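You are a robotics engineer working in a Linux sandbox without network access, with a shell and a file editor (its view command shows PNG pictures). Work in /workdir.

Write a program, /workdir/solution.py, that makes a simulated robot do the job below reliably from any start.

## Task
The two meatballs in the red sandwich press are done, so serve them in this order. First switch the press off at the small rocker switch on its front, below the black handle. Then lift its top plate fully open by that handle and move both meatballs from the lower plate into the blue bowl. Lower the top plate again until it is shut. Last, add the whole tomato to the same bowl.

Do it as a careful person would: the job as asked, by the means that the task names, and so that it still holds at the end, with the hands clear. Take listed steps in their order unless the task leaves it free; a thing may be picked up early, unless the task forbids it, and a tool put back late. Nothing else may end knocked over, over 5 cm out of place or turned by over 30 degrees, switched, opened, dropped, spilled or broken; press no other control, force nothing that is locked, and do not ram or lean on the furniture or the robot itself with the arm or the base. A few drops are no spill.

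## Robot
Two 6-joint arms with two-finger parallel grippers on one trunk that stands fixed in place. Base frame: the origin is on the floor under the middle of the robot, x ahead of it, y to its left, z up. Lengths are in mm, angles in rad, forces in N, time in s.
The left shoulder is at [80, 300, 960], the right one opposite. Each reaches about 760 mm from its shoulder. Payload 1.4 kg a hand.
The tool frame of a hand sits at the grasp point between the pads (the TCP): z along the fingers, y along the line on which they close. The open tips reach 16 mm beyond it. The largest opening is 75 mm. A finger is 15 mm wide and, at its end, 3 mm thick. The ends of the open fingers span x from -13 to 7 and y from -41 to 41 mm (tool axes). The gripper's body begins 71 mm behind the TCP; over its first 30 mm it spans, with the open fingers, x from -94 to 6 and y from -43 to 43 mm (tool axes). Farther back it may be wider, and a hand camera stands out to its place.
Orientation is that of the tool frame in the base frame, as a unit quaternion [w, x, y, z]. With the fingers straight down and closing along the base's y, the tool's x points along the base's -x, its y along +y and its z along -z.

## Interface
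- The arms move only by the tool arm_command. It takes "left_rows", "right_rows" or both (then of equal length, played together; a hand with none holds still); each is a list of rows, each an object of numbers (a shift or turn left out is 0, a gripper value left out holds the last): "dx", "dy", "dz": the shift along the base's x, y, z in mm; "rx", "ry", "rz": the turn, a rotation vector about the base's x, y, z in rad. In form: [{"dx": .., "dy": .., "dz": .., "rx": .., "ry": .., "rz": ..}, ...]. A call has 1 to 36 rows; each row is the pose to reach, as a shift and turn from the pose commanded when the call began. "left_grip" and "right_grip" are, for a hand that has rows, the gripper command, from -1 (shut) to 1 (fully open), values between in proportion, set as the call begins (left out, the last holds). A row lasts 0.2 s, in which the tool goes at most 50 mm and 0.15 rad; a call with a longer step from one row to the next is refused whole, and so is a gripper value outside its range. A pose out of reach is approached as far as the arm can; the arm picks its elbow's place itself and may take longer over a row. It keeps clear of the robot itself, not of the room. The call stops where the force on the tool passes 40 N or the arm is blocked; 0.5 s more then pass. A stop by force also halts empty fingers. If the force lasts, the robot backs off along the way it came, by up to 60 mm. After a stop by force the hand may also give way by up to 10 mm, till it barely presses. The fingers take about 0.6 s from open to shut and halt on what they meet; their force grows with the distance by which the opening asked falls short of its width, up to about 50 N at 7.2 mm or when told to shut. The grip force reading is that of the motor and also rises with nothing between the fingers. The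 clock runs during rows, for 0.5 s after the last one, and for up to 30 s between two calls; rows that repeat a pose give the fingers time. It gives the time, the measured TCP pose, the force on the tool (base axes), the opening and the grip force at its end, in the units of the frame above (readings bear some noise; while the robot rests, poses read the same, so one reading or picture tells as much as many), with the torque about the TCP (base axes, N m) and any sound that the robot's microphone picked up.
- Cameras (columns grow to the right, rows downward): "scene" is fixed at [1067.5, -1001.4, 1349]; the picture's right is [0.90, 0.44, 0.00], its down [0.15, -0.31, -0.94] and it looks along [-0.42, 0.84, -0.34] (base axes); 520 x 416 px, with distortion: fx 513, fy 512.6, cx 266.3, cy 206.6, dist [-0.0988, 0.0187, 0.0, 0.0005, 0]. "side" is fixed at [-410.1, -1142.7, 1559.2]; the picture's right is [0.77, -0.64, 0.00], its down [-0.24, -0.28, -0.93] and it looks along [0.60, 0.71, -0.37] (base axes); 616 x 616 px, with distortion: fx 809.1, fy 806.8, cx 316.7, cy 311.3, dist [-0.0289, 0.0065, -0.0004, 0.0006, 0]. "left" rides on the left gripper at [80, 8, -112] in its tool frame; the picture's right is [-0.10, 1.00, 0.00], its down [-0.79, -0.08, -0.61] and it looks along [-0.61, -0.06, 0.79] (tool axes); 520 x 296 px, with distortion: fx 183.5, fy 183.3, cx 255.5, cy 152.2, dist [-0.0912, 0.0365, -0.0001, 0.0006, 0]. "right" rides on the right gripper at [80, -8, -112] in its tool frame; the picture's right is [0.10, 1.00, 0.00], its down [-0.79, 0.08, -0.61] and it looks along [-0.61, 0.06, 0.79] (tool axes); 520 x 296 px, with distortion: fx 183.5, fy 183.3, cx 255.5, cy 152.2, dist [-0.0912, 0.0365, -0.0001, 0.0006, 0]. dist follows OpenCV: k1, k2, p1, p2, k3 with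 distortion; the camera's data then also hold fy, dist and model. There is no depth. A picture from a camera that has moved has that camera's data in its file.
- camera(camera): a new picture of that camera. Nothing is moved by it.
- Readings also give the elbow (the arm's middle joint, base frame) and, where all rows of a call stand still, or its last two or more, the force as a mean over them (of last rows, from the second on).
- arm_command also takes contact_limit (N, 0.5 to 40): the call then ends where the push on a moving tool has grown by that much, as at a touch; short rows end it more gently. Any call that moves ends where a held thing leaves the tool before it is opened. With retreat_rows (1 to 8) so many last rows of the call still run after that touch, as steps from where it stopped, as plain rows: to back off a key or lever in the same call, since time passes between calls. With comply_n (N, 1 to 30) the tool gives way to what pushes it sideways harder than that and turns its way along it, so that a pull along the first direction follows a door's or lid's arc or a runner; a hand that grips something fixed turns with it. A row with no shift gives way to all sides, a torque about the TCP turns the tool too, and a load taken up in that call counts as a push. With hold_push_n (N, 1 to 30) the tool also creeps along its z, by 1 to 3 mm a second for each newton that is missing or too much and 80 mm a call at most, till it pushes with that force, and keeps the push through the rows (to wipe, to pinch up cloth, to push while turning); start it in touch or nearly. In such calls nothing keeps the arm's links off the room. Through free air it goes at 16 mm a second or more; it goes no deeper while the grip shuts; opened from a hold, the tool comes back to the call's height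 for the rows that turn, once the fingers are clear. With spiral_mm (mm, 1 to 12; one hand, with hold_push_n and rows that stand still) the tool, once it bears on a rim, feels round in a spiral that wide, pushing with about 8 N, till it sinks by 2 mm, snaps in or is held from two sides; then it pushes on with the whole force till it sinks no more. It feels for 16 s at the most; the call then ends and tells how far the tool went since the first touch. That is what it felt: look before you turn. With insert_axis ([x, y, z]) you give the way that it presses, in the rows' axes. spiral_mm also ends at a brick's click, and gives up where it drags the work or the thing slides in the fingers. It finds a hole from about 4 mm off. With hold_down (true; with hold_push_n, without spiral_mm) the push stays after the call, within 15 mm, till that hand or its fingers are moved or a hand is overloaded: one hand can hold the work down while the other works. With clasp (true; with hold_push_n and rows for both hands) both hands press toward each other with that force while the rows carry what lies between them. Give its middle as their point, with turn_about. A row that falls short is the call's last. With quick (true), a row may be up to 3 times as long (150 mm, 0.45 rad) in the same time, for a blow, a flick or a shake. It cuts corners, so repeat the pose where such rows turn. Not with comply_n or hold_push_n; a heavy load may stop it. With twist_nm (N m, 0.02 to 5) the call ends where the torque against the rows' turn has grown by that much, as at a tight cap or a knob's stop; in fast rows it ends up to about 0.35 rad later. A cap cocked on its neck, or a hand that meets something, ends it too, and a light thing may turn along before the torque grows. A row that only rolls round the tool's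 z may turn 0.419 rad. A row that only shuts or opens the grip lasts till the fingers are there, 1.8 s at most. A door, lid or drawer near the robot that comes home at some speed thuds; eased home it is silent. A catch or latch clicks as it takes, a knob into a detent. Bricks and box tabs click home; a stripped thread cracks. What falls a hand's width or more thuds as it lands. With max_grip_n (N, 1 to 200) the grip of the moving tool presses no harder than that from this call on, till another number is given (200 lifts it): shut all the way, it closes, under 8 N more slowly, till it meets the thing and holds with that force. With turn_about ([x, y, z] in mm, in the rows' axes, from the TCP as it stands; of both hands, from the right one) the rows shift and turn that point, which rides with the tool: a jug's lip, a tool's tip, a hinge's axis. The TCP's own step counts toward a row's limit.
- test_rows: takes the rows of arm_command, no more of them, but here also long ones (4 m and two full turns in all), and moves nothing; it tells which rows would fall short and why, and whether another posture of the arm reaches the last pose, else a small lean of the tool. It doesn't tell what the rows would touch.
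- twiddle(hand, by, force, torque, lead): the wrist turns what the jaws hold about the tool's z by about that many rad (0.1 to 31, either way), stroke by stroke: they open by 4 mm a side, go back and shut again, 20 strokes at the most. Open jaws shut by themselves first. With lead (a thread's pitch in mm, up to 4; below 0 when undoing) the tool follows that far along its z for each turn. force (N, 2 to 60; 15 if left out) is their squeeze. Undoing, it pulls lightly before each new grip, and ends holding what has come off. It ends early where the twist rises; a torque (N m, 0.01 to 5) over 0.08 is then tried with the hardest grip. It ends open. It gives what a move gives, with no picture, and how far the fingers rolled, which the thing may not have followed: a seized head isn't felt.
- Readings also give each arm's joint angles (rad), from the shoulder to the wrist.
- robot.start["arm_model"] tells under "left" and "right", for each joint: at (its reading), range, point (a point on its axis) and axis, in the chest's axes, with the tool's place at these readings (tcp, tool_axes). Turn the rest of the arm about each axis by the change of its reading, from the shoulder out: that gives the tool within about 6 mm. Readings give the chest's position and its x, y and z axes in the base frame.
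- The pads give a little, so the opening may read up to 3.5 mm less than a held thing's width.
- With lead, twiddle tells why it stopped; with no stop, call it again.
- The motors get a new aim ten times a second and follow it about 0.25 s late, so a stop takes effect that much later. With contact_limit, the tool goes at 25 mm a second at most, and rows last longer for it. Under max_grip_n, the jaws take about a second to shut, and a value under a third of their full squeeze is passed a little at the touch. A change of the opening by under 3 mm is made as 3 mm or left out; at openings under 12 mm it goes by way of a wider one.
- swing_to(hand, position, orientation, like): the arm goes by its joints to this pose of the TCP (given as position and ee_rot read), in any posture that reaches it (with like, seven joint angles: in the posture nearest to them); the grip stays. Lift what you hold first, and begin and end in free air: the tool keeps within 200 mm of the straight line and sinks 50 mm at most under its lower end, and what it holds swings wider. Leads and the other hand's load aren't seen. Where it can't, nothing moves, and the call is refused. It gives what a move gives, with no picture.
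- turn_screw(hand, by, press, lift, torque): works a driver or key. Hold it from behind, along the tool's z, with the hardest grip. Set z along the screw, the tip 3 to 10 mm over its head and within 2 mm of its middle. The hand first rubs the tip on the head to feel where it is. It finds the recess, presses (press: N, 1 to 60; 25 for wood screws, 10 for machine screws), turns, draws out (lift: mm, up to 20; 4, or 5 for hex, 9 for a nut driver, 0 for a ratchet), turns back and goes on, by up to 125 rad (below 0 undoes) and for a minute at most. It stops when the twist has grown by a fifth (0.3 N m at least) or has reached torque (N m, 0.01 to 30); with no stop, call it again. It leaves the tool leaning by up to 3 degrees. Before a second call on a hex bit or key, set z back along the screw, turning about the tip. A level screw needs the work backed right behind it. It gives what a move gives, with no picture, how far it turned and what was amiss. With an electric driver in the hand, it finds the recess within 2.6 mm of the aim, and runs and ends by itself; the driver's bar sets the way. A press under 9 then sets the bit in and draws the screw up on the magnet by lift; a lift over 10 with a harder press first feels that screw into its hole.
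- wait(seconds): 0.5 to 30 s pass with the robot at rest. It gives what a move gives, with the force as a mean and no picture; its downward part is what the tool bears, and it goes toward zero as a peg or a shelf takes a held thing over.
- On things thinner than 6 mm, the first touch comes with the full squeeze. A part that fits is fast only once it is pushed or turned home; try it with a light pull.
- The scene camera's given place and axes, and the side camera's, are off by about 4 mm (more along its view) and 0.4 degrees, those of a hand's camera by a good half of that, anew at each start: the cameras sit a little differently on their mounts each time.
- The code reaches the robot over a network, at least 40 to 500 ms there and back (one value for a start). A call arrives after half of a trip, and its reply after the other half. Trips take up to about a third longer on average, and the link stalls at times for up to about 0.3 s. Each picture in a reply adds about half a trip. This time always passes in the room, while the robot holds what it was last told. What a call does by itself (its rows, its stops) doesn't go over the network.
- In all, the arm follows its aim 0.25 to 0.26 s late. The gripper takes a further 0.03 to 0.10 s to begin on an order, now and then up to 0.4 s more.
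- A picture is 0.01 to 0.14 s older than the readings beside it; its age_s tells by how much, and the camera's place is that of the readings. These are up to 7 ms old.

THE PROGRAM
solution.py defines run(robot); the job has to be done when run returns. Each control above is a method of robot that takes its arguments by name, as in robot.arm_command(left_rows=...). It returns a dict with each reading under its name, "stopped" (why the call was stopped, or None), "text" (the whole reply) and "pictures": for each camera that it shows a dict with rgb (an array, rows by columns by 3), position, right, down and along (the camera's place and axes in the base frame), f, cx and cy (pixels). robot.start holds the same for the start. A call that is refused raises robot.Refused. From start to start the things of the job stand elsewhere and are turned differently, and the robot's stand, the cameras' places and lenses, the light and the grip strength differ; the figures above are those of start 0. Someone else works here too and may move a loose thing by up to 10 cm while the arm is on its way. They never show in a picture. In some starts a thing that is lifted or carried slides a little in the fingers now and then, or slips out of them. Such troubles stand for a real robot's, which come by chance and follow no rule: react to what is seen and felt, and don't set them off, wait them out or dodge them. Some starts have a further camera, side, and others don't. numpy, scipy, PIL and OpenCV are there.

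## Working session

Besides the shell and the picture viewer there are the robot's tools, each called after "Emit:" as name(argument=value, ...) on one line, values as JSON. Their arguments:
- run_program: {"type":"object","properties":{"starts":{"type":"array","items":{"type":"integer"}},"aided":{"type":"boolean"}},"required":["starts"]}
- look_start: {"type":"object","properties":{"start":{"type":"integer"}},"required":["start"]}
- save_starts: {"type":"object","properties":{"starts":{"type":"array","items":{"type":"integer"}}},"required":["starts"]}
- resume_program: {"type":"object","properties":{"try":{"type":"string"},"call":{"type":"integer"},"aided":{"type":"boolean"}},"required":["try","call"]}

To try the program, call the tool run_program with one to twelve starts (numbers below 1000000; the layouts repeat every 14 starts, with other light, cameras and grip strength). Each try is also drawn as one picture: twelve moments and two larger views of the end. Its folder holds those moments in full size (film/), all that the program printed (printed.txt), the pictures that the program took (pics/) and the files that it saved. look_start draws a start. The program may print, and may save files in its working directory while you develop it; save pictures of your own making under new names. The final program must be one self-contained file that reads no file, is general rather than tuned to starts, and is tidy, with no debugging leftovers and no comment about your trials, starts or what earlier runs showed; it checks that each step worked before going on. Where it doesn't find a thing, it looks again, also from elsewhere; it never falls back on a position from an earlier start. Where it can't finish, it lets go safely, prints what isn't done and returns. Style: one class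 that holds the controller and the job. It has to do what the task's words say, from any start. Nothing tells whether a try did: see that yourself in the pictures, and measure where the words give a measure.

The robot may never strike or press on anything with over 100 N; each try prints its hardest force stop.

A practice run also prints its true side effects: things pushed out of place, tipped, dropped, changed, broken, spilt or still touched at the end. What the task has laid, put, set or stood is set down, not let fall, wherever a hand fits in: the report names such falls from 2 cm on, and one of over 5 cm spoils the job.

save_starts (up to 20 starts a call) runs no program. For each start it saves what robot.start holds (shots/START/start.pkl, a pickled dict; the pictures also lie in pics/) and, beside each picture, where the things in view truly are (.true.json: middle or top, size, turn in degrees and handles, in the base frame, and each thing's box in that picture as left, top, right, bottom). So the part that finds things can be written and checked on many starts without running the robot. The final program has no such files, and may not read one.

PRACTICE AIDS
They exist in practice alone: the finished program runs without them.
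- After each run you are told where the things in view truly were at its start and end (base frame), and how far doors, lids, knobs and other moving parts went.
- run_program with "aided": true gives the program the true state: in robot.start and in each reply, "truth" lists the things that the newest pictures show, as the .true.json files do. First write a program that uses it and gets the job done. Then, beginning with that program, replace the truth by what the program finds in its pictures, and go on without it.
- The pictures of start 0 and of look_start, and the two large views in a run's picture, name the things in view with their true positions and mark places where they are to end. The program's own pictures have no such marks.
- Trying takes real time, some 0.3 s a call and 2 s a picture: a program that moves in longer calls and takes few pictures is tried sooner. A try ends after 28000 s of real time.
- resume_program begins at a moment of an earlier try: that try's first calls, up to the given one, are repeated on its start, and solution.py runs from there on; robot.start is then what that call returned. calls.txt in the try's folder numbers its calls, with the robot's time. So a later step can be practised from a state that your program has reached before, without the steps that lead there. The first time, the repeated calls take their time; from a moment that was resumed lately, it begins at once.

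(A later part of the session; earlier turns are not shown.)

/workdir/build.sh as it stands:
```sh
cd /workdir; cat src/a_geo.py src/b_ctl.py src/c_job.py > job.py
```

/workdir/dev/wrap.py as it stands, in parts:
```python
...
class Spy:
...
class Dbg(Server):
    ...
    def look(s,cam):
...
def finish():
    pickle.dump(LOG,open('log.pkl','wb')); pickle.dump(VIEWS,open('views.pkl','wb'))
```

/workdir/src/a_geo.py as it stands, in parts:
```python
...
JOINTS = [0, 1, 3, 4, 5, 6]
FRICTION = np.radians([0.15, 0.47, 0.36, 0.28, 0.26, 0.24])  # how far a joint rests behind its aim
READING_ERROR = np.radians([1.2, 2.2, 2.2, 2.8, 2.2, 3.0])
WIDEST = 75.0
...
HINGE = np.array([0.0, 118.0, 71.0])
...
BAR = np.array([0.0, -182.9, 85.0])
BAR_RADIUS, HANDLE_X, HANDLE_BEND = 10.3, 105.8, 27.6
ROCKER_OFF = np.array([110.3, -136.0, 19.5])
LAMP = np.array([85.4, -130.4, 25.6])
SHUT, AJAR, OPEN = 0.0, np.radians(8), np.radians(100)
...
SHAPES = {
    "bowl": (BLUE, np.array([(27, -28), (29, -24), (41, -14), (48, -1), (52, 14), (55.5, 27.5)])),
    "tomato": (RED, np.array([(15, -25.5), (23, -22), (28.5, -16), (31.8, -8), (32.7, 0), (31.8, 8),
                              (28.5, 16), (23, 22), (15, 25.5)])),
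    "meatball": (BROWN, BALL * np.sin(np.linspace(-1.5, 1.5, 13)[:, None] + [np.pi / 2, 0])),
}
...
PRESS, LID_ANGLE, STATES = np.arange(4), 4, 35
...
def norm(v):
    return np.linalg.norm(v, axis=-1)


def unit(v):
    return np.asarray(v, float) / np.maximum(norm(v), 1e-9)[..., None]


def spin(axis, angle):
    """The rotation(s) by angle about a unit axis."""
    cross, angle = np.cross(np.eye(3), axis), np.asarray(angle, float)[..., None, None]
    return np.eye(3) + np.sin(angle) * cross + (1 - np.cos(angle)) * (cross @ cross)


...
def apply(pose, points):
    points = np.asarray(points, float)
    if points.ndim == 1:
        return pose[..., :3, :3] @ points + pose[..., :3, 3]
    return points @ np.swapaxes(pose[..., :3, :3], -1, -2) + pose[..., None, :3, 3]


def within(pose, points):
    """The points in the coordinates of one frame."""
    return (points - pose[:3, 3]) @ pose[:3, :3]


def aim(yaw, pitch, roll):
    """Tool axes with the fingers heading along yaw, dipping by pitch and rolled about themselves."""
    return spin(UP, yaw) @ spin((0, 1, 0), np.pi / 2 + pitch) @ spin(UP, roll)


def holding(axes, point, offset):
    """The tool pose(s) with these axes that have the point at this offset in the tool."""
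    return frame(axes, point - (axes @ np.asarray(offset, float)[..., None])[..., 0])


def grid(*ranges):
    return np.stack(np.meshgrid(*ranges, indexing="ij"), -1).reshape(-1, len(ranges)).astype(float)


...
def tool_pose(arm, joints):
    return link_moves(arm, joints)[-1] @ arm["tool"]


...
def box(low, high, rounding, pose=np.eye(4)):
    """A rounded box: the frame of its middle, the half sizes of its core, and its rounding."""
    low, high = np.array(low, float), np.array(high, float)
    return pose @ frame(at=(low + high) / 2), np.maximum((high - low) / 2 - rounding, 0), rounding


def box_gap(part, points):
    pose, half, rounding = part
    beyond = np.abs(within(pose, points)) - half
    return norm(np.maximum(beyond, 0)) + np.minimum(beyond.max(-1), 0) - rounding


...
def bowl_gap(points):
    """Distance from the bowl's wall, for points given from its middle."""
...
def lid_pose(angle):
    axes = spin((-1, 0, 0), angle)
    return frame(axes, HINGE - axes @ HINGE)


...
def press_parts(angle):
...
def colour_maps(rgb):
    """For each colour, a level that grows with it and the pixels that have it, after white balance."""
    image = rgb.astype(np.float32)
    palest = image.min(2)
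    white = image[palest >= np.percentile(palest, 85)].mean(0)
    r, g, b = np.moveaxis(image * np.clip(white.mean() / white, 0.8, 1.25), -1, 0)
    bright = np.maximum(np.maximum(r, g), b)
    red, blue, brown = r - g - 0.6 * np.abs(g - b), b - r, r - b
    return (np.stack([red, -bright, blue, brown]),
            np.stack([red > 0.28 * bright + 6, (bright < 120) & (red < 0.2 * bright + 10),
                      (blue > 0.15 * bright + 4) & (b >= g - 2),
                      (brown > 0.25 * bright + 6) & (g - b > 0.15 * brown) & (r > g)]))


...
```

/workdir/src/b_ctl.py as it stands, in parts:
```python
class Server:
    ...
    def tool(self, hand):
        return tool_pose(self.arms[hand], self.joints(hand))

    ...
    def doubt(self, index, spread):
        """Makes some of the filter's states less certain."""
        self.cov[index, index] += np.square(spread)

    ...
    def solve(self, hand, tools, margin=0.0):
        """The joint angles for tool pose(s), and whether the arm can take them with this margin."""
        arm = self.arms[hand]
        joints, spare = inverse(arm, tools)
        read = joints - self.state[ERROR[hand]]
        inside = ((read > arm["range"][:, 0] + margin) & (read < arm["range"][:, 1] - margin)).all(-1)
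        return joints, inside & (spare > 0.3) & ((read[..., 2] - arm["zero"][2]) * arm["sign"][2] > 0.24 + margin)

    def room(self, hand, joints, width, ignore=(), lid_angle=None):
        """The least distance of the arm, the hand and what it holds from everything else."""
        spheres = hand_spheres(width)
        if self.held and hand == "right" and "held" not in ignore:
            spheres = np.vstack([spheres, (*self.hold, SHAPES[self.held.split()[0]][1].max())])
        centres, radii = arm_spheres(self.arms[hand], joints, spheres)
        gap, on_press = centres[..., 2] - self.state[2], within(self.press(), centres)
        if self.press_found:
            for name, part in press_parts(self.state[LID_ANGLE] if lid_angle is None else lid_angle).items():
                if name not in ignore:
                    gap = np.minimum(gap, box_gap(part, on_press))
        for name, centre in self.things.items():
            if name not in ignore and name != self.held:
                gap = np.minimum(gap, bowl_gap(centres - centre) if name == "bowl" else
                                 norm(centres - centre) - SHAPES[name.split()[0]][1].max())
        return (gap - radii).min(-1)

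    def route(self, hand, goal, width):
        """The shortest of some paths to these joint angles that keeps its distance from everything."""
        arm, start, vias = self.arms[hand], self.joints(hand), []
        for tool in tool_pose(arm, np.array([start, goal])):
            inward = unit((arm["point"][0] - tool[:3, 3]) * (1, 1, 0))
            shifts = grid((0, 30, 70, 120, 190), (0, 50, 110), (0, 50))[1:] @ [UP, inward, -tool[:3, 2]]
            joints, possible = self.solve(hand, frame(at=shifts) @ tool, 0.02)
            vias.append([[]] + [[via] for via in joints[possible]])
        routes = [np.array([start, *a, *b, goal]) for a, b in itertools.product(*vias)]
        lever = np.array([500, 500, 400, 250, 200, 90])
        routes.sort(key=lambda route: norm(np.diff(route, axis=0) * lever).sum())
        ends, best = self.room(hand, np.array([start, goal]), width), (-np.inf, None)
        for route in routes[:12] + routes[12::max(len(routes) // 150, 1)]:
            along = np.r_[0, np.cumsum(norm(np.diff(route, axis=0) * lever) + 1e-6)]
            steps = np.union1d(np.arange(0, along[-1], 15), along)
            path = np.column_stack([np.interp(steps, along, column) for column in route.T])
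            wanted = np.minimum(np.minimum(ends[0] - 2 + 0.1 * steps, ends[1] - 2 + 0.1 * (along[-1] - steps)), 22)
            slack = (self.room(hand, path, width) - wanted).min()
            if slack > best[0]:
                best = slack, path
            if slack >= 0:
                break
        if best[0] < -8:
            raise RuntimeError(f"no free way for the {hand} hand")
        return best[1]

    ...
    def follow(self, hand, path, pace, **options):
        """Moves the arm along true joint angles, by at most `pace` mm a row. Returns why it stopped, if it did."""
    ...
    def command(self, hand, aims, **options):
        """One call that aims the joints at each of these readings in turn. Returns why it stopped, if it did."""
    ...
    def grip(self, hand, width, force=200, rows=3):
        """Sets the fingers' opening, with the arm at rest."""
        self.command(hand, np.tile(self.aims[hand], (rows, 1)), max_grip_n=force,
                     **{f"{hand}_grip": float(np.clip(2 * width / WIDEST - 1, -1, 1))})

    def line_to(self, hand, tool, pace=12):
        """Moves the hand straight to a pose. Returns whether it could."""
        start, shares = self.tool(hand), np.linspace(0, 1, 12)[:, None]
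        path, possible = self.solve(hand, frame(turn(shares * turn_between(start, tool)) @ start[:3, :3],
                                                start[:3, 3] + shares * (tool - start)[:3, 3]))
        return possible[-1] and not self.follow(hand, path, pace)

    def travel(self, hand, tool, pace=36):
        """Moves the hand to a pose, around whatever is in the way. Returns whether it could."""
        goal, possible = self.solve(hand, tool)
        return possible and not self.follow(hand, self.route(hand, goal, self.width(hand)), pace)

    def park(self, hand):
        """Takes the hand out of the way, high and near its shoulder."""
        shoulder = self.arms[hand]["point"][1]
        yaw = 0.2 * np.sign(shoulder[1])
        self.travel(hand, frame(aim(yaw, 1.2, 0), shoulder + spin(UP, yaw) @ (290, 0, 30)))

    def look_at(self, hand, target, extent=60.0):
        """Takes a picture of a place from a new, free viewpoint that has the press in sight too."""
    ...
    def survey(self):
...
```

View /workdir/v/ov.png

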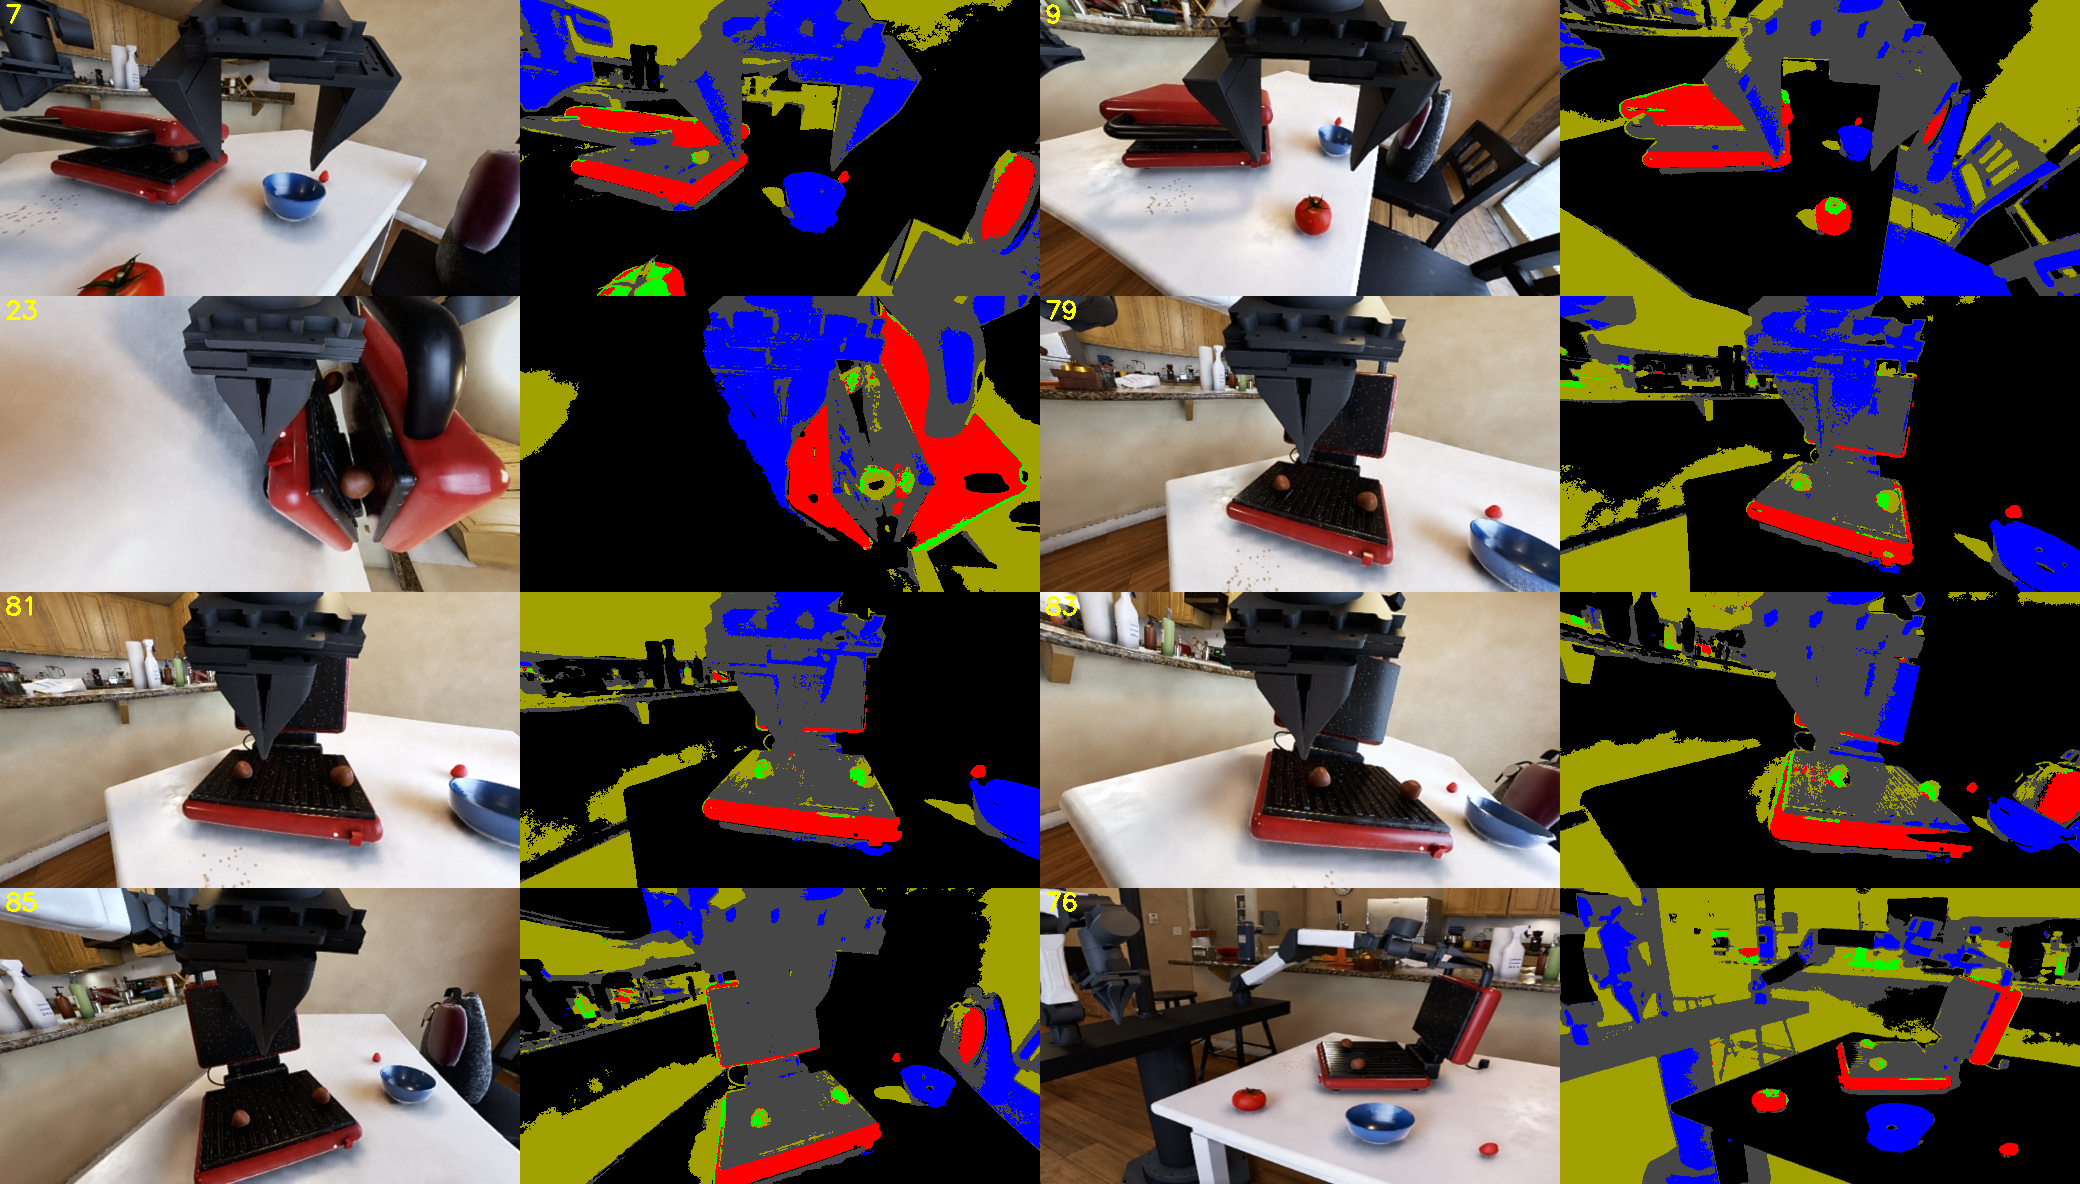

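```bash
cd /workdir; python - <<'E'
p='src/a_geo.py';s=open(p).read()
s=s.replace("b - r, r - b\n","b - r, r - g\n")
s=s.replace("(brown > 0.25 * bright + 6) & (g - b > 0.15 * brown) & (r > g)]))","(brown > 0.17 * bright + 5) & (g - b > 0.1 * brown)]))")
s=s.replace("READING_ERROR =","STIFFNESS = np.array([80, 80, 80, 10, 10, 10]) * 1000.0  # N mm per rad\nREADING_ERROR =")
s=s.replace("FRICTION = np.radians([0.15, 0.47, 0.36, 0.28, 0.26, 0.24])","FRICTION = np.radians([0.17, 0.55, 0.45, 0.33, 0.3, 0.27])")
s=s.replace("ROCKER_OFF = np.array([110.3, -136.0, 19.5])","ROCKER_OFF = np.array([110.3, -136.0, 21.5])")
open(p,'w').write(s)
p='src/b_ctl.py';s=open(p).read()
old=s[s.index("        gap, on_press = centres[..., 2]"):s.index("    def route(")]
new='''        gap, on_press = centres[..., 2] - self.state[2], within(self.press(), centres)
        if self.press_found:
            near = box_gap(box((-150, -195, 0), (150, 240, 385), 0), on_press) < radii + 50
            parts = press_parts(self.state[LID_ANGLE] if lid_angle is None else lid_angle)
            gap[near] = np.min([gap[near]] + [box_gap(parts[name], on_press[near]) for name in parts
                                              if name not in ignore], 0)
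        for name in set(self.things) - {self.held, *ignore}:
            away = norm(centres - self.things[name]) - SHAPES[name.split()[0]][1].max()
            if name == "bowl":
                near = away < radii + 50
                away[near] = bowl_gap(centres[near] - self.things[name])
            gap = np.minimum(gap, away)
        return (gap - radii).min(-1)

'''
s=s.replace(old,new)
s=s.replace('''    def line_to(''','''    def push(self, hand, point, force):
        """Builds up a force on what a point of the tool is touching, and lets it go again."""
        places = apply(tool_pose(self.arms[hand], self.joints(hand) + 1e-4 * np.eye(7, 6)), point)
        strain = (places[:6] - places[6]) / 1e-4 @ force / STIFFNESS
        shares = np.array([0.2, 0.4, 0.6, 0.8, 1, 1, 1, 0.7, 0.35, 0])
        self.command(hand, self.aims[hand] + shares[:, None] * strain)

    def line_to(''')
open(p,'w').write(s)
E
cat > src/c_job.py <<'E'
    # ---- The switch ----

    def switch_pose(self, axes, back):
        """The pose(s) with the leading edge of the shut fingers this far before the rocker's lower half."""
        press = self.press()
        lead = np.tanh(press[:3, 1] @ axes / 0.2) * (5, 0, 0) + (-0.5, 0, 16 + 0.7 * back)
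        return holding(axes, apply(press, ROCKER_OFF - (0, 0.3 * back, 0)), lead)

    def plan_switch(self):
        """The tool axes that meet the rocker as squarely as the things around it allow."""
        options = np.radians(grid(np.arange(-45, 46, 7.5), np.arange(15, 61, 5), (-110, -90, -70, 70, 90, 110)))
        axes = aim(*(options + (self.state[3] + np.pi / 2, 0, 0)).T)
        score = -4 * options[:, 0] ** 2 - 6 * options[:, 1] ** 2 - 4 * np.cos(options[:, 2]) ** 2
        room = np.full(len(axes), 14.0)
        for back in (0, 30, 70):
            joints, possible = self.solve("right", self.switch_pose(axes, back), 0.1)
            room = np.minimum(room, np.where(possible, self.room("right", joints, 0, ("base", "rocker")), -np.inf))
        best = np.argmax(score + 0.5 * room)
        if room[best] < 1:
            raise RuntimeError("there is no way to the switch")
        return axes[best]

    # ---- The lid ----

    def handle_pose(self, plan, angle, depth):
        """The pose(s) of the left hand at a lid angle, with the bar this deep between the fingers."""
        along, yaw, roll, pitch_shut, pitch_open = np.asarray(plan).T
        pitch = pitch_shut + (pitch_open - pitch_shut) * angle / OPEN
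        axes = self.press()[:3, :3] @ spin((-1, 0, 0), pitch) @ aim(np.pi / 2 + yaw, 0, roll)
        bar = apply(self.press() @ lid_pose(angle), BAR) + np.multiply.outer(along, self.press()[:3, 0])
        return holding(axes, bar, (-8, 0, -depth))

    def plan_lid(self):
        """Where and how to hold the bar so that it turns in the fingers as little as the reach allows."""
        plans = grid((-60, -30, 0, 30), *(np.radians(degrees) for degrees in (
            (-24, -16, -8, 0, 8, 16, 24), (-90, 90), np.arange(0, 51, 5), np.arange(-10, 61, 5))))
        poses = [(angle, 12) for angle in np.linspace(SHUT - 0.04, OPEN + 0.04, 7)] + [(AJAR, -45), (OPEN, -45)]
        for angle, depth in poses:
            plans = plans[self.solve("left", self.handle_pose(plans, angle, depth), 0.1)[1]]
        plans = plans[np.argsort(plans[:, 3] - plans[:, 4] + 2 * plans[:, 1] ** 2)]
        for batch in np.array_split(plans, len(plans) // 60 + 1):
            for angle, depth in poses:
                joints = self.solve("left", self.handle_pose(batch, angle, depth))[0]
                batch = batch[self.room("left", joints, 50, lid_angle=angle) > 7]
            if len(batch):
                return batch[0]
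        raise RuntimeError("the handle is out of reach")


E
sh build.sh
cat > solution.py <<'E'
import sys; sys.path.insert(0,'/workdir/dev')
from wrap import *
def run(robot):
    j=Dbg(Spy(robot))
    try:
        j.survey()
        axes=j.plan_switch(); print('axes',axes*100)
        j.grip('right',0,20)
        j.travel('right',j.switch_pose(axes,70)); j.look('right')
        for back in (35,18,9,3,-2):
            j.line_to('right',j.switch_pose(axes,back)); j.look('right')
            print('   tip',within(j.press(),apply(j.tool('right'),(0,0,16))),'wanted',within(j.press(),apply(j.switch_pose(axes,back),(0,0,16))))
        for f in (2,3,4.5,6,8,11):
            j.push('right',(0,0,16),f*unit(j.press()[:3,1]+0.5*axes[:,2])); j.look('right'); j.look('scene')
            print('  f',f,' tip',within(j.press(),apply(j.tool('right'),(0,0,16))))
            if j.robot.truth['sandwich press switch']['now']<0: break
        j.line_to('right',j.switch_pose(axes,35)); j.look('right')
        j.line_to('right',j.switch_pose(axes,70)); j.look('right')
        j.grip('right',75)
        j.park('right')
        plan=j.plan_lid(); print('plan',plan[0],np.degrees(plan[1:]))
        j.look_at('left',apply(j.press(),BAR),100)
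        j.travel('left',j.handle_pose(plan,j.state[4],-45)); j.look('left')
        for back in (-15,10):
            j.line_to('left',j.handle_pose(plan,j.state[4],back)); j.look('left')
        j.grip('left',30);j.grip('left',0,15,4); j.look('left'); j.on_handle=True
        a=j.state[4]
        def swing(a,b):
            path=j.solve('left',np.array([j.handle_pose(plan,x,10) for x in np.linspace(a,b,10)]))[0]
            j.follow('left',path,14)
            tip=within(j.press(),apply(j.tool('left'),(-8,0,-12)))-HINGE
            j.state[4]=np.arctan2(tip[2],-tip[1])-0.047; j.doubt(4,0.05)
            print('  asked',np.degrees(b),'hand angle',np.degrees(j.state[4]),'radius',norm(tip[1:]),'u',tip[0])
            j.look('scene'); j.look('left')
            if 'side' in j.fixed_cameras: j.look('side')
            j.look('right')
            bar=apply(j.press()@lid_pose(j.state[4]),BAR+(plan[0],0,0)); print('  bar in tool',within(j.tool('left'),bar))
        for b in np.radians([30,55,80,97,102]):
            swing(a,b); a=b
        j.grip('left',50); j.on_handle=False; j.doubt(4,0.03)
        j.look('scene'); j.look('left')
        j.line_to('left',j.handle_pose(plan,j.state[4],-45)); j.look('left');j.look('scene')
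        j.grip('left',75)
        for k in range(4): j.look_at('left',apply(j.press(),(-50,-30,120)),100)
        j.park('left')
        for k in range(9): j.look_at('right',apply(j.press(),j.random.uniform((-80,-100,60),(200,0,200))),j.random.uniform(30,130))
    except Exception: traceback.print_exc(file=sys.stdout)
    finally: finish()
E
```

```text
(no output)
```

Emit:
run_program(starts=[8,2,4], aided=true)

```text
start 8: the program ran to its end; ended at 133 s after 116 calls; force stops 0; side effects: none; picture: runs/005_start8/film.png
truly, at the start (base frame, mm): sandwich press switch middle [580.0, 2.0, 767.0], turned to 7.0 degrees (shut -7.0, open 7.0); sandwich press plate middle [614.0, 160.0, 852.0], turned to 8.0 degrees (shut 0.0, open 100.0); meatball middle [619.0, 38.0, 815.0], turned -40.0 degrees; blue rice bowl middle [753.0, -168.0, 768.0], turned 130.0 degrees; meatball middle [537.0, 191.0, 815.0], turned -160.0 degrees; tomato middle [552.0, -96.0, 766.0], turned 95.0 degrees; sandwich press middle [629.0, 171.0, 774.0], turned -55.0 degrees; sandwich press cord middle [757.0, 331.0, 775.0]
truly, at the end (base frame, mm): sandwich press switch middle [580.0, 2.0, 767.0], turned to 7.0 degrees (shut -7.0, open 7.0); sandwich press plate middle [763.0, 264.0, 946.0], turned to 100.0 degrees (shut 0.0, open 100.0); meatball middle [618.0, 39.0, 815.0], turned -40.0 degrees; blue rice bowl middle [753.0, -168.0, 768.0], turned 130.0 degrees; meatball middle [536.0, 190.0, 815.0], turned -161.0 degrees; tomato middle [552.0, -96.0, 766.0], turned 95.0 degrees; sandwich press middle [629.0, 171.0, 774.0], turned -55.0 degrees; sandwich press cord middle [757.0, 331.0, 775.0]
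truly, parts that move: sandwich press switch turns from -7 (shut) to 7 (open) degrees: 7 at the start, 7 to 7 on the way, 7 at the end; sandwich press plate turns from 0 (shut) to 100 (open) degrees: 8 at the start, 7.9 to 100 on the way, 100 at the end
1. -2.] cpu 0.1
[96] t=111.8 left n=4 p=[ 414.4  286.2 1111.5] F=[6.5 0.8 5.3] w=75.0 f=0.0 
[97] look left [(161, 0.88)] lid=100.4 (true 100.0, sw 7.0) tool@press [-219.8 -108.6  370.6] jump [0.4 0.2 0.4] [ 0.1 -0.2  0. ] mount [ 2.2  1.  -2. ] cpu 0.1
[98] t=114.4 left n=9 p=[372.7 358.9 991.8] F=[3.7 0.9 2.8] w=75.0 f=0.0 
[99] t=117.8 right n=14 p=[404.7  17.9 968.5] F=[-2.1 -3.6 -0.8] w=75.0 f=0.1 
[100] look right [(133, 0.96)] lid=100.4 (true 100.0, sw 7.0) tool@press [   2.9 -272.9  220.7] jump [ 1. -3. -1.] [-0.5 -0.3 -0.1] mount [0.5 0.4 2.3] cpu 0.1
[101] t=120.4 right n=8 p=[ 431.4  -44.5 1096.2] F=[-8.7 -5.  -8.3] w=75.0 f=0.0 
[102] look right [(210, 0.88)] lid=100.4 (true 100.0, sw 7.0) tool@press [  65.8 -286.1  350.9] jump [-1.9  1.4  1.9] [0.4 0.1 0.4] mount [0.6 0.4 2.4] cpu 0.1
[103] t=122.3 right n=5 p=[ 445.5  -25.7 1007.6] F=[0.  0.3 2.9] w=75.0 f=0.1 
[104] look right [(138, 0.99)] lid=100.4 (true 100.0, sw 7.0) tool@press [  59.2 -265.   262.9] jump [1.5 0.1 0.1] [ 0.1 -0.1 -0.1] mount [0.7 0.4 2.4] cpu 0.1
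[105] t=124.0 right n=4 p=[ 448.6  -22.4 1074.5] F=[-4.7 -2.7 -3.7] w=75.0 f=0.1 
[106] look right [(187, 0.94)] lid=100.4 (true 100.0, sw 7.0) tool@press [  60.2 -259.1  328.4] jump [ 1.3  1.2 -0.2] [ 0.   0.1 -0.3] mount [0.8 0.4 2.5] cpu 0.1
[107] t=125.5 right n=3 p=[ 463.5    8.6 1032.3] F=[-7.9 -8.1 -5.8] w=75.0 f=0.0 
[108] look right [(133, 0.92)] lid=100.4 (true 100.0, sw 7.0) tool@press [  43.4 -229.6  285.6] jump [-1.   0.7 -0.2] [-0.   0.1  0.1] mount [0.9 0.4 2.6] cpu 0.1
[109] t=127.5 right n=5 p=[ 405.2  131.7 1001.5] F=[-2.9 -4.8 -2.1] w=75.0 f=0.1 
[110] look right [(170, 0.99)] lid=100.4 (true 100.0, sw 7.0) tool@press [ -88.7 -206.7  253.6] jump [-0.1  0.3 -0.8] [-0.2 -0.  -0.1] mount [1.1 0.4 2.7] cpu 0.1
[111] t=129.1 right n=4 p=[457.4  58.  970. ] F=[7.8 8.1 3. ] w=75.0 f=0.1 
[112] look right [(128, 0.98)] lid=100.4 (true 100.0, sw 7.0) tool@press [  -0.4 -206.8  222.1] jump [-1.2  1.2  0.3] [0.2 0.1 0.2] mount [1.2 0.4 2.7] cpu 0.1
[113] t=130.6 right n=3 p=[454.3   0.7 979.9] F=[5.9 7.8 3.2] w=75.0 f=0.1 
[114] look right [(142, 0.98)] lid=100.4 (true 100.0, sw 7.0) tool@press [  43.5 -241.2  232.1] jump [-0.3  0.9  0.3] [ 0.1 -0.   0. ] mount [1.2 0.4 2.7] cpu 0.1
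[115] t=132.7 right n=5 p=[ 421.   -63.4 1097.3] F=[-4.8 -4.1 -6.8] w=75.0 f=0.0 
[116] look right [(161, 0.87)] lid=100.4 (true 100.0, sw 7.0) tool@press [  75.6 -304.6  350.7] jump [-0.4 -0.3  1.7] [0.2 0.2 0.2] mount [1.3 0.4 2.8] cpu 0.1

start 2: the program ran to its end; ended at 164 s after 116 calls; force stops 0; side effects: none; picture: runs/005_start2/film.png
truly, at the start (base frame, mm): sandwich press switch middle [480.0, 2.0, 767.0], turned to 7.0 degrees (shut -7.0, open 7.0); sandwich press plate middle [514.0, 159.0, 850.0], turned to 7.0 degrees (shut 0.0, open 100.0); meatball middle [520.0, 29.0, 815.0], turned -64.0 degrees; blue rice bowl middle [693.0, -144.0, 768.0], turned 107.0 degrees; meatball middle [465.0, 103.0, 815.0], turned 24.0 degrees; tomato middle [404.0, -74.0, 766.0], turned -90.0 degrees; sandwich press middle [529.0, 171.0, 774.0], turned -55.0 degrees; sandwich press cord middle [657.0, 331.0, 775.0]
truly, at the end (base frame, mm): sandwich press switch middle [480.0, 2.0, 767.0], turned to 7.0 degrees (shut -7.0, open 7.0); sandwich press plate middle [663.0, 264.0, 946.0], turned to 100.0 degrees (shut 0.0, open 100.0); meatball middle [518.0, 28.0, 815.0], turned -64.0 degrees; blue rice bowl middle [693.0, -144.0, 768.0], turned 107.0 degrees; meatball middle [465.0, 103.0, 815.0], turned 24.0 degrees; tomato middle [404.0, -74.0, 766.0], turned -90.0 degrees; sandwich press middle [530.0, 171.0, 774.0], turned -55.0 degrees; sandwich press cord middle [657.0, 331.0, 775.0]
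truly, parts that move: sandwich press switch turns from -7 (shut) to 7 (open) degrees: 7 at the start, 7 to 7 on the way, 7 at the end; sandwich press plate turns from 0 (shut) to 100 (open) degrees: 7 at the start, 6.9 to 100 on the way, 100 at the end
34.5 left n=3 p=[ 322.7  399.2 1020.2] F=[3.  1.8 1.1] w=74.9 f=0.0 
[97] look left [(78, 0.68)] lid=100.8 (true 100.0, sw 7.0) tool@press [-306.7  -32.6  279.7] jump [-0.6  0.6 -0.1] [ 0.1  0.  -0. ] mount [ 1.7 -1.6 -2.7] cpu 0.1
[98] t=138.0 left n=10 p=[356.1 357.2 989.5] F=[4.4 1.8 2.7] w=74.9 f=0.0 
[99] t=141.7 right n=14 p=[345.5  53.1 991.1] F=[-3.7 -7.  -2.8] w=75.1 f=0.1 
[100] look right [(118, 0.98)] lid=100.8 (true 100.0, sw 7.0) tool@press [  -8.4 -219.6  252.1] jump [ 1.1  3.9 -6.1] [-0.5  0.  -0.2] mount [-2.9 -0.   2.8] cpu 0.1
[101] t=144.2 right n=5 p=[443.  -22.7 979.4] F=[4.2 3.1 2.8] w=75.1 f=0.1 
[102] look right [(159, 0.96)] lid=100.8 (true 100.0, sw 7.0) tool@press [ 110.5 -182.2  237.3] jump [2.1 1.  0.6] [ 0.3 -0.5  0.1] mount [-2.8 -0.   2.9] cpu 0.1
[103] t=146.8 right n=5 p=[ 432.6  -81.2 1020.5] F=[2.8 1.8 1.5] w=75.1 f=0.1 
[104] look right [(169, 0.92)] lid=100.8 (true 100.0, sw 7.0) tool@press [ 151.7 -223.6  279.1] jump [-1.3  0.1 -0.6] [-0.  -0.1  0.3] mount [-2.7 -0.   2.9] cpu 0.1
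[105] t=149.2 right n=4 p=[480.5 -58.7 944.5] F=[-5.  -1.5  0.8] w=75.1 f=0.0 
[106] look right [(160, 0.95)] lid=100.8 (true 100.0, sw 7.0) tool@press [ 160.7 -170.5  200.6] jump [ 0.6  1.3 -1.1] [-0.  -0.1 -0.2] mount [-2.6 -0.1  2.9] cpu 0.1
[107] t=152.1 right n=7 p=[377.3  60.4 928.5] F=[-1.4 -3.3 -0.5] w=75.1 f=0.0 
[108] look right [(125, 0.98)] lid=100.8 (true 100.0, sw 7.0) tool@press [   5.  -186.4  186.1] jump [-0.3  1.6  0. ] [0.  0.2 0. ] mount [-2.6 -0.1  3. ] cpu 0.1
[109] t=155.5 right n=9 p=[ 453.   -95.1 1075. ] F=[-3.7 -0.5 -3.9] w=75.1 f=0.0 
[110] look right [(148, 0.99)] lid=100.8 (true 100.0, sw 7.0) tool@press [ 176.1 -212.7  333.7] jump [-0.7  0.2  1.7] [ 0.2 -0.1  0.2] mount [-2.6 -0.1  3. ] cpu 0.1
[111] t=158.5 right n=7 p=[ 528.7 -102.3  934.6] F=[3.5 1.4 1.9] w=75.1 f=0.0 
[112] look right [(187, 0.95)] lid=100.8 (true 100.0, sw 7.0) tool@press [ 223.7 -155.2  190.9] jump [-1.4  0.8  0.6] [ 0.1 -0.   0. ] mount [-2.5 -0.1  3.1] cpu 0.1
[113] t=160.9 right n=4 p=[446.3 -79.6 967.2] F=[7.3 2.5 1.1] w=75.1 f=0.1 
[114] look right [(167, 0.98)] lid=100.8 (true 100.0, sw 7.0) tool@press [ 160.2 -210.3  223.3] jump [ 1.8 -0.7  0.2] [-0.1 -0.2 -0.3] mount [-2.6 -0.1  3. ] cpu 0.1
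[115] t=162.8 right n=2 p=[450.8 -56.  976.9] F=[-6.5 -3.  -2.6] w=75.1 f=0.0 
[116] look right [(165, 0.96)] lid=100.8 (true 100.0, sw 7.0) tool@press [ 143.2 -193.1  233.7] jump [-0.9  0.5  0.9] [0.1 0.1 0. ] mount [-2.6 -0.1  3. ] cpu 0.1

start 4: the program ran to its end; ended at 135 s after 116 calls; force stops 0; side effects: none; picture: runs/005_start4/film.png
truly, at the start (base frame, mm): sandwich press switch middle [530.0, 2.0, 767.0], turned to 7.0 degrees (shut -7.0, open 7.0); sandwich press plate middle [564.0, 160.0, 851.0], turned to 7.4 degrees (shut 0.0, open 100.0); meatball middle [559.0, 64.0, 815.0], turned -28.0 degrees; blue rice bowl middle [588.0, -133.0, 768.0], turned 130.0 degrees; meatball middle [506.0, 136.0, 815.0], turned -168.0 degrees; tomato middle [366.0, -194.0, 766.0], turned 28.0 degrees; sandwich press middle [579.0, 171.0, 774.0], turned -55.0 degrees; sandwich press cord middle [707.0, 331.0, 775.0]; sandwich press plug middle [800.0, 350.0, 754.0], turned -90.0 degrees
truly, at the end (base frame, mm): sandwich press switch middle [530.0, 2.0, 767.0], turned to 7.0 degrees (shut -7.0, open 7.0); sandwich press plate middle [713.0, 264.0, 946.0], turned to 100.0 degrees (shut 0.0, open 100.0); meatball middle [558.0, 63.0, 815.0], turned -28.0 degrees; blue rice bowl middle [588.0, -133.0, 768.0], turned 130.0 degrees; meatball middle [506.0, 136.0, 815.0], turned -168.0 degrees; tomato middle [366.0, -194.0, 766.0], turned 28.0 degrees; sandwich press middle [580.0, 171.0, 774.0], turned -55.0 degrees; sandwich press cord middle [707.0, 331.0, 775.0]
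truly, parts that move: sandwich press switch turns from -7 (shut) to 7 (open) degrees: 7 at the start, 7 to 7 on the way, 7 at the end; sandwich press plate turns from 0 (shut) to 100 (open) degrees: 7.4 at the start, 7.2 to 100 on the way, 100 at the end
 367.7  353.9 1068.6] F=[-3.8 -2.2 -3.8] w=74.6 f=0.1 
[97] look left [(124, 0.84)] lid=100.5 (true 100.0, sw 7.0) tool@press [-269.2  -68.8  328.2] jump [ 1.2 -0.4  1. ] [-0.  -0.4 -0.1] mount [-1.6  0.1  3.3] cpu 0.1
[98] t=115.6 left n=9 p=[370.3 356.9 991.3] F=[4.6 1.6 3.2] w=74.6 f=0.0 
[99] t=119.0 right n=13 p=[430.2   5.3 980. ] F=[-3.3 -3.4 -2.1] w=75.0 f=0.0 
[100] look right [(124, 0.86)] lid=100.5 (true 100.0, sw 7.0) tool@press [  53.  -219.4  235.2] jump [ 1.8 -0.5 -4.8] [-0.6 -0.2 -0.2] mount [-2.3  0.5  3. ] cpu 0.2
[101] t=120.9 right n=4 p=[493.7 -13.4 985.7] F=[-10.5  -5.4  -3.8] w=75.0 f=0.0 
[102] look right [(151, 0.9)] lid=100.5 (true 100.0, sw 7.0) tool@press [ 102.2 -178.3  241.6] jump [-0.7  0.3 -0.4] [-0.  -0.1  0.3] mount [-2.1  0.5  3.2] cpu 0.1
[103] t=122.7 right n=4 p=[ 481.5  -54.  1033.4] F=[-12.   -6.4  -7.3] w=75.0 f=0.0 
[104] look right [(160, 0.95)] lid=100.5 (true 100.0, sw 7.0) tool@press [ 128.5 -212.   293.5] jump [ 0.3 -0.2  3.6] [ 0.4 -0.2  0.1] mount [-2.1  0.5  3.3] cpu 0.1
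[105] t=124.5 right n=4 p=[468.1   8.3 979.5] F=[ 1.9  0.5 -0.6] w=75.0 f=0.0 
[106] look right [(123, 0.92)] lid=100.5 (true 100.0, sw 7.0) tool@press [  71.2 -187.   234.1] jump [ 1.   0.8 -2.8] [-0.2  0.1 -0.1] mount [-2.   0.5  3.4] cpu 0.1
[107] t=126.3 right n=4 p=[398.4  82.4 970.6] F=[5.9 6.9 2.9] w=75.0 f=0.1 
[108] look right [(109, 0.96)] lid=100.5 (true 100.0, sw 7.0) tool@press [ -27.6 -201.9  224.5] jump [ 1.8  0.7 -0.7] [-0.  -0.1 -0. ] mount [-2.   0.5  3.4] cpu 0.1
[109] t=128.8 right n=8 p=[ 477.8  -95.  1061.8] F=[9.5 5.7 5. ] w=75.0 f=0.1 
[110] look right [(162, 0.88)] lid=100.5 (true 100.0, sw 7.0) tool@press [ 160.3 -237.9  318.1] jump [-0.2  0.3  1.5] [ 0.3 -0.1  0.3] mount [-2.   0.5  3.5] cpu 0.1
[111] t=131.2 right n=7 p=[574.7 -98.2 937.7] F=[-12.   -2.7  -3.3] w=75.0 f=0.1 
[112] look right [(178, 0.96)] lid=100.5 (true 100.0, sw 7.0) tool@press [ 218.4 -160.6  193.7] jump [ 0.9 -0.2 -0.6] [-0.2 -0.1 -0.2] mount [-2.   0.5  3.4] cpu 0.1
[113] t=133.1 right n=4 p=[491.1 -73.4 972.4] F=[9.6 2.6 3. ] w=75.0 f=0.0 
[114] look right [(156, 0.92)] lid=100.5 (true 100.0, sw 7.0) tool@press [ 152.8 -215.4  228.5] jump [ 2.5 -0.8 -0.2] [-0.1 -0.2 -0.2] mount [-2.1  0.5  3.4] cpu 0.1
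[115] t=134.4 right n=2 p=[500.5 -49.4 981.4] F=[-8.5 -4.2 -3.4] w=75.0 f=0.0 
[116] look right [(158, 0.91)] lid=100.5 (true 100.0, sw 7.0) tool@press [ 138.4 -194.3  238.2] jump [0.4 0.1 0.5] [ 0.1 -0.1  0.1] mount [-2.1  0.6  3.5] cpu 0.1
```

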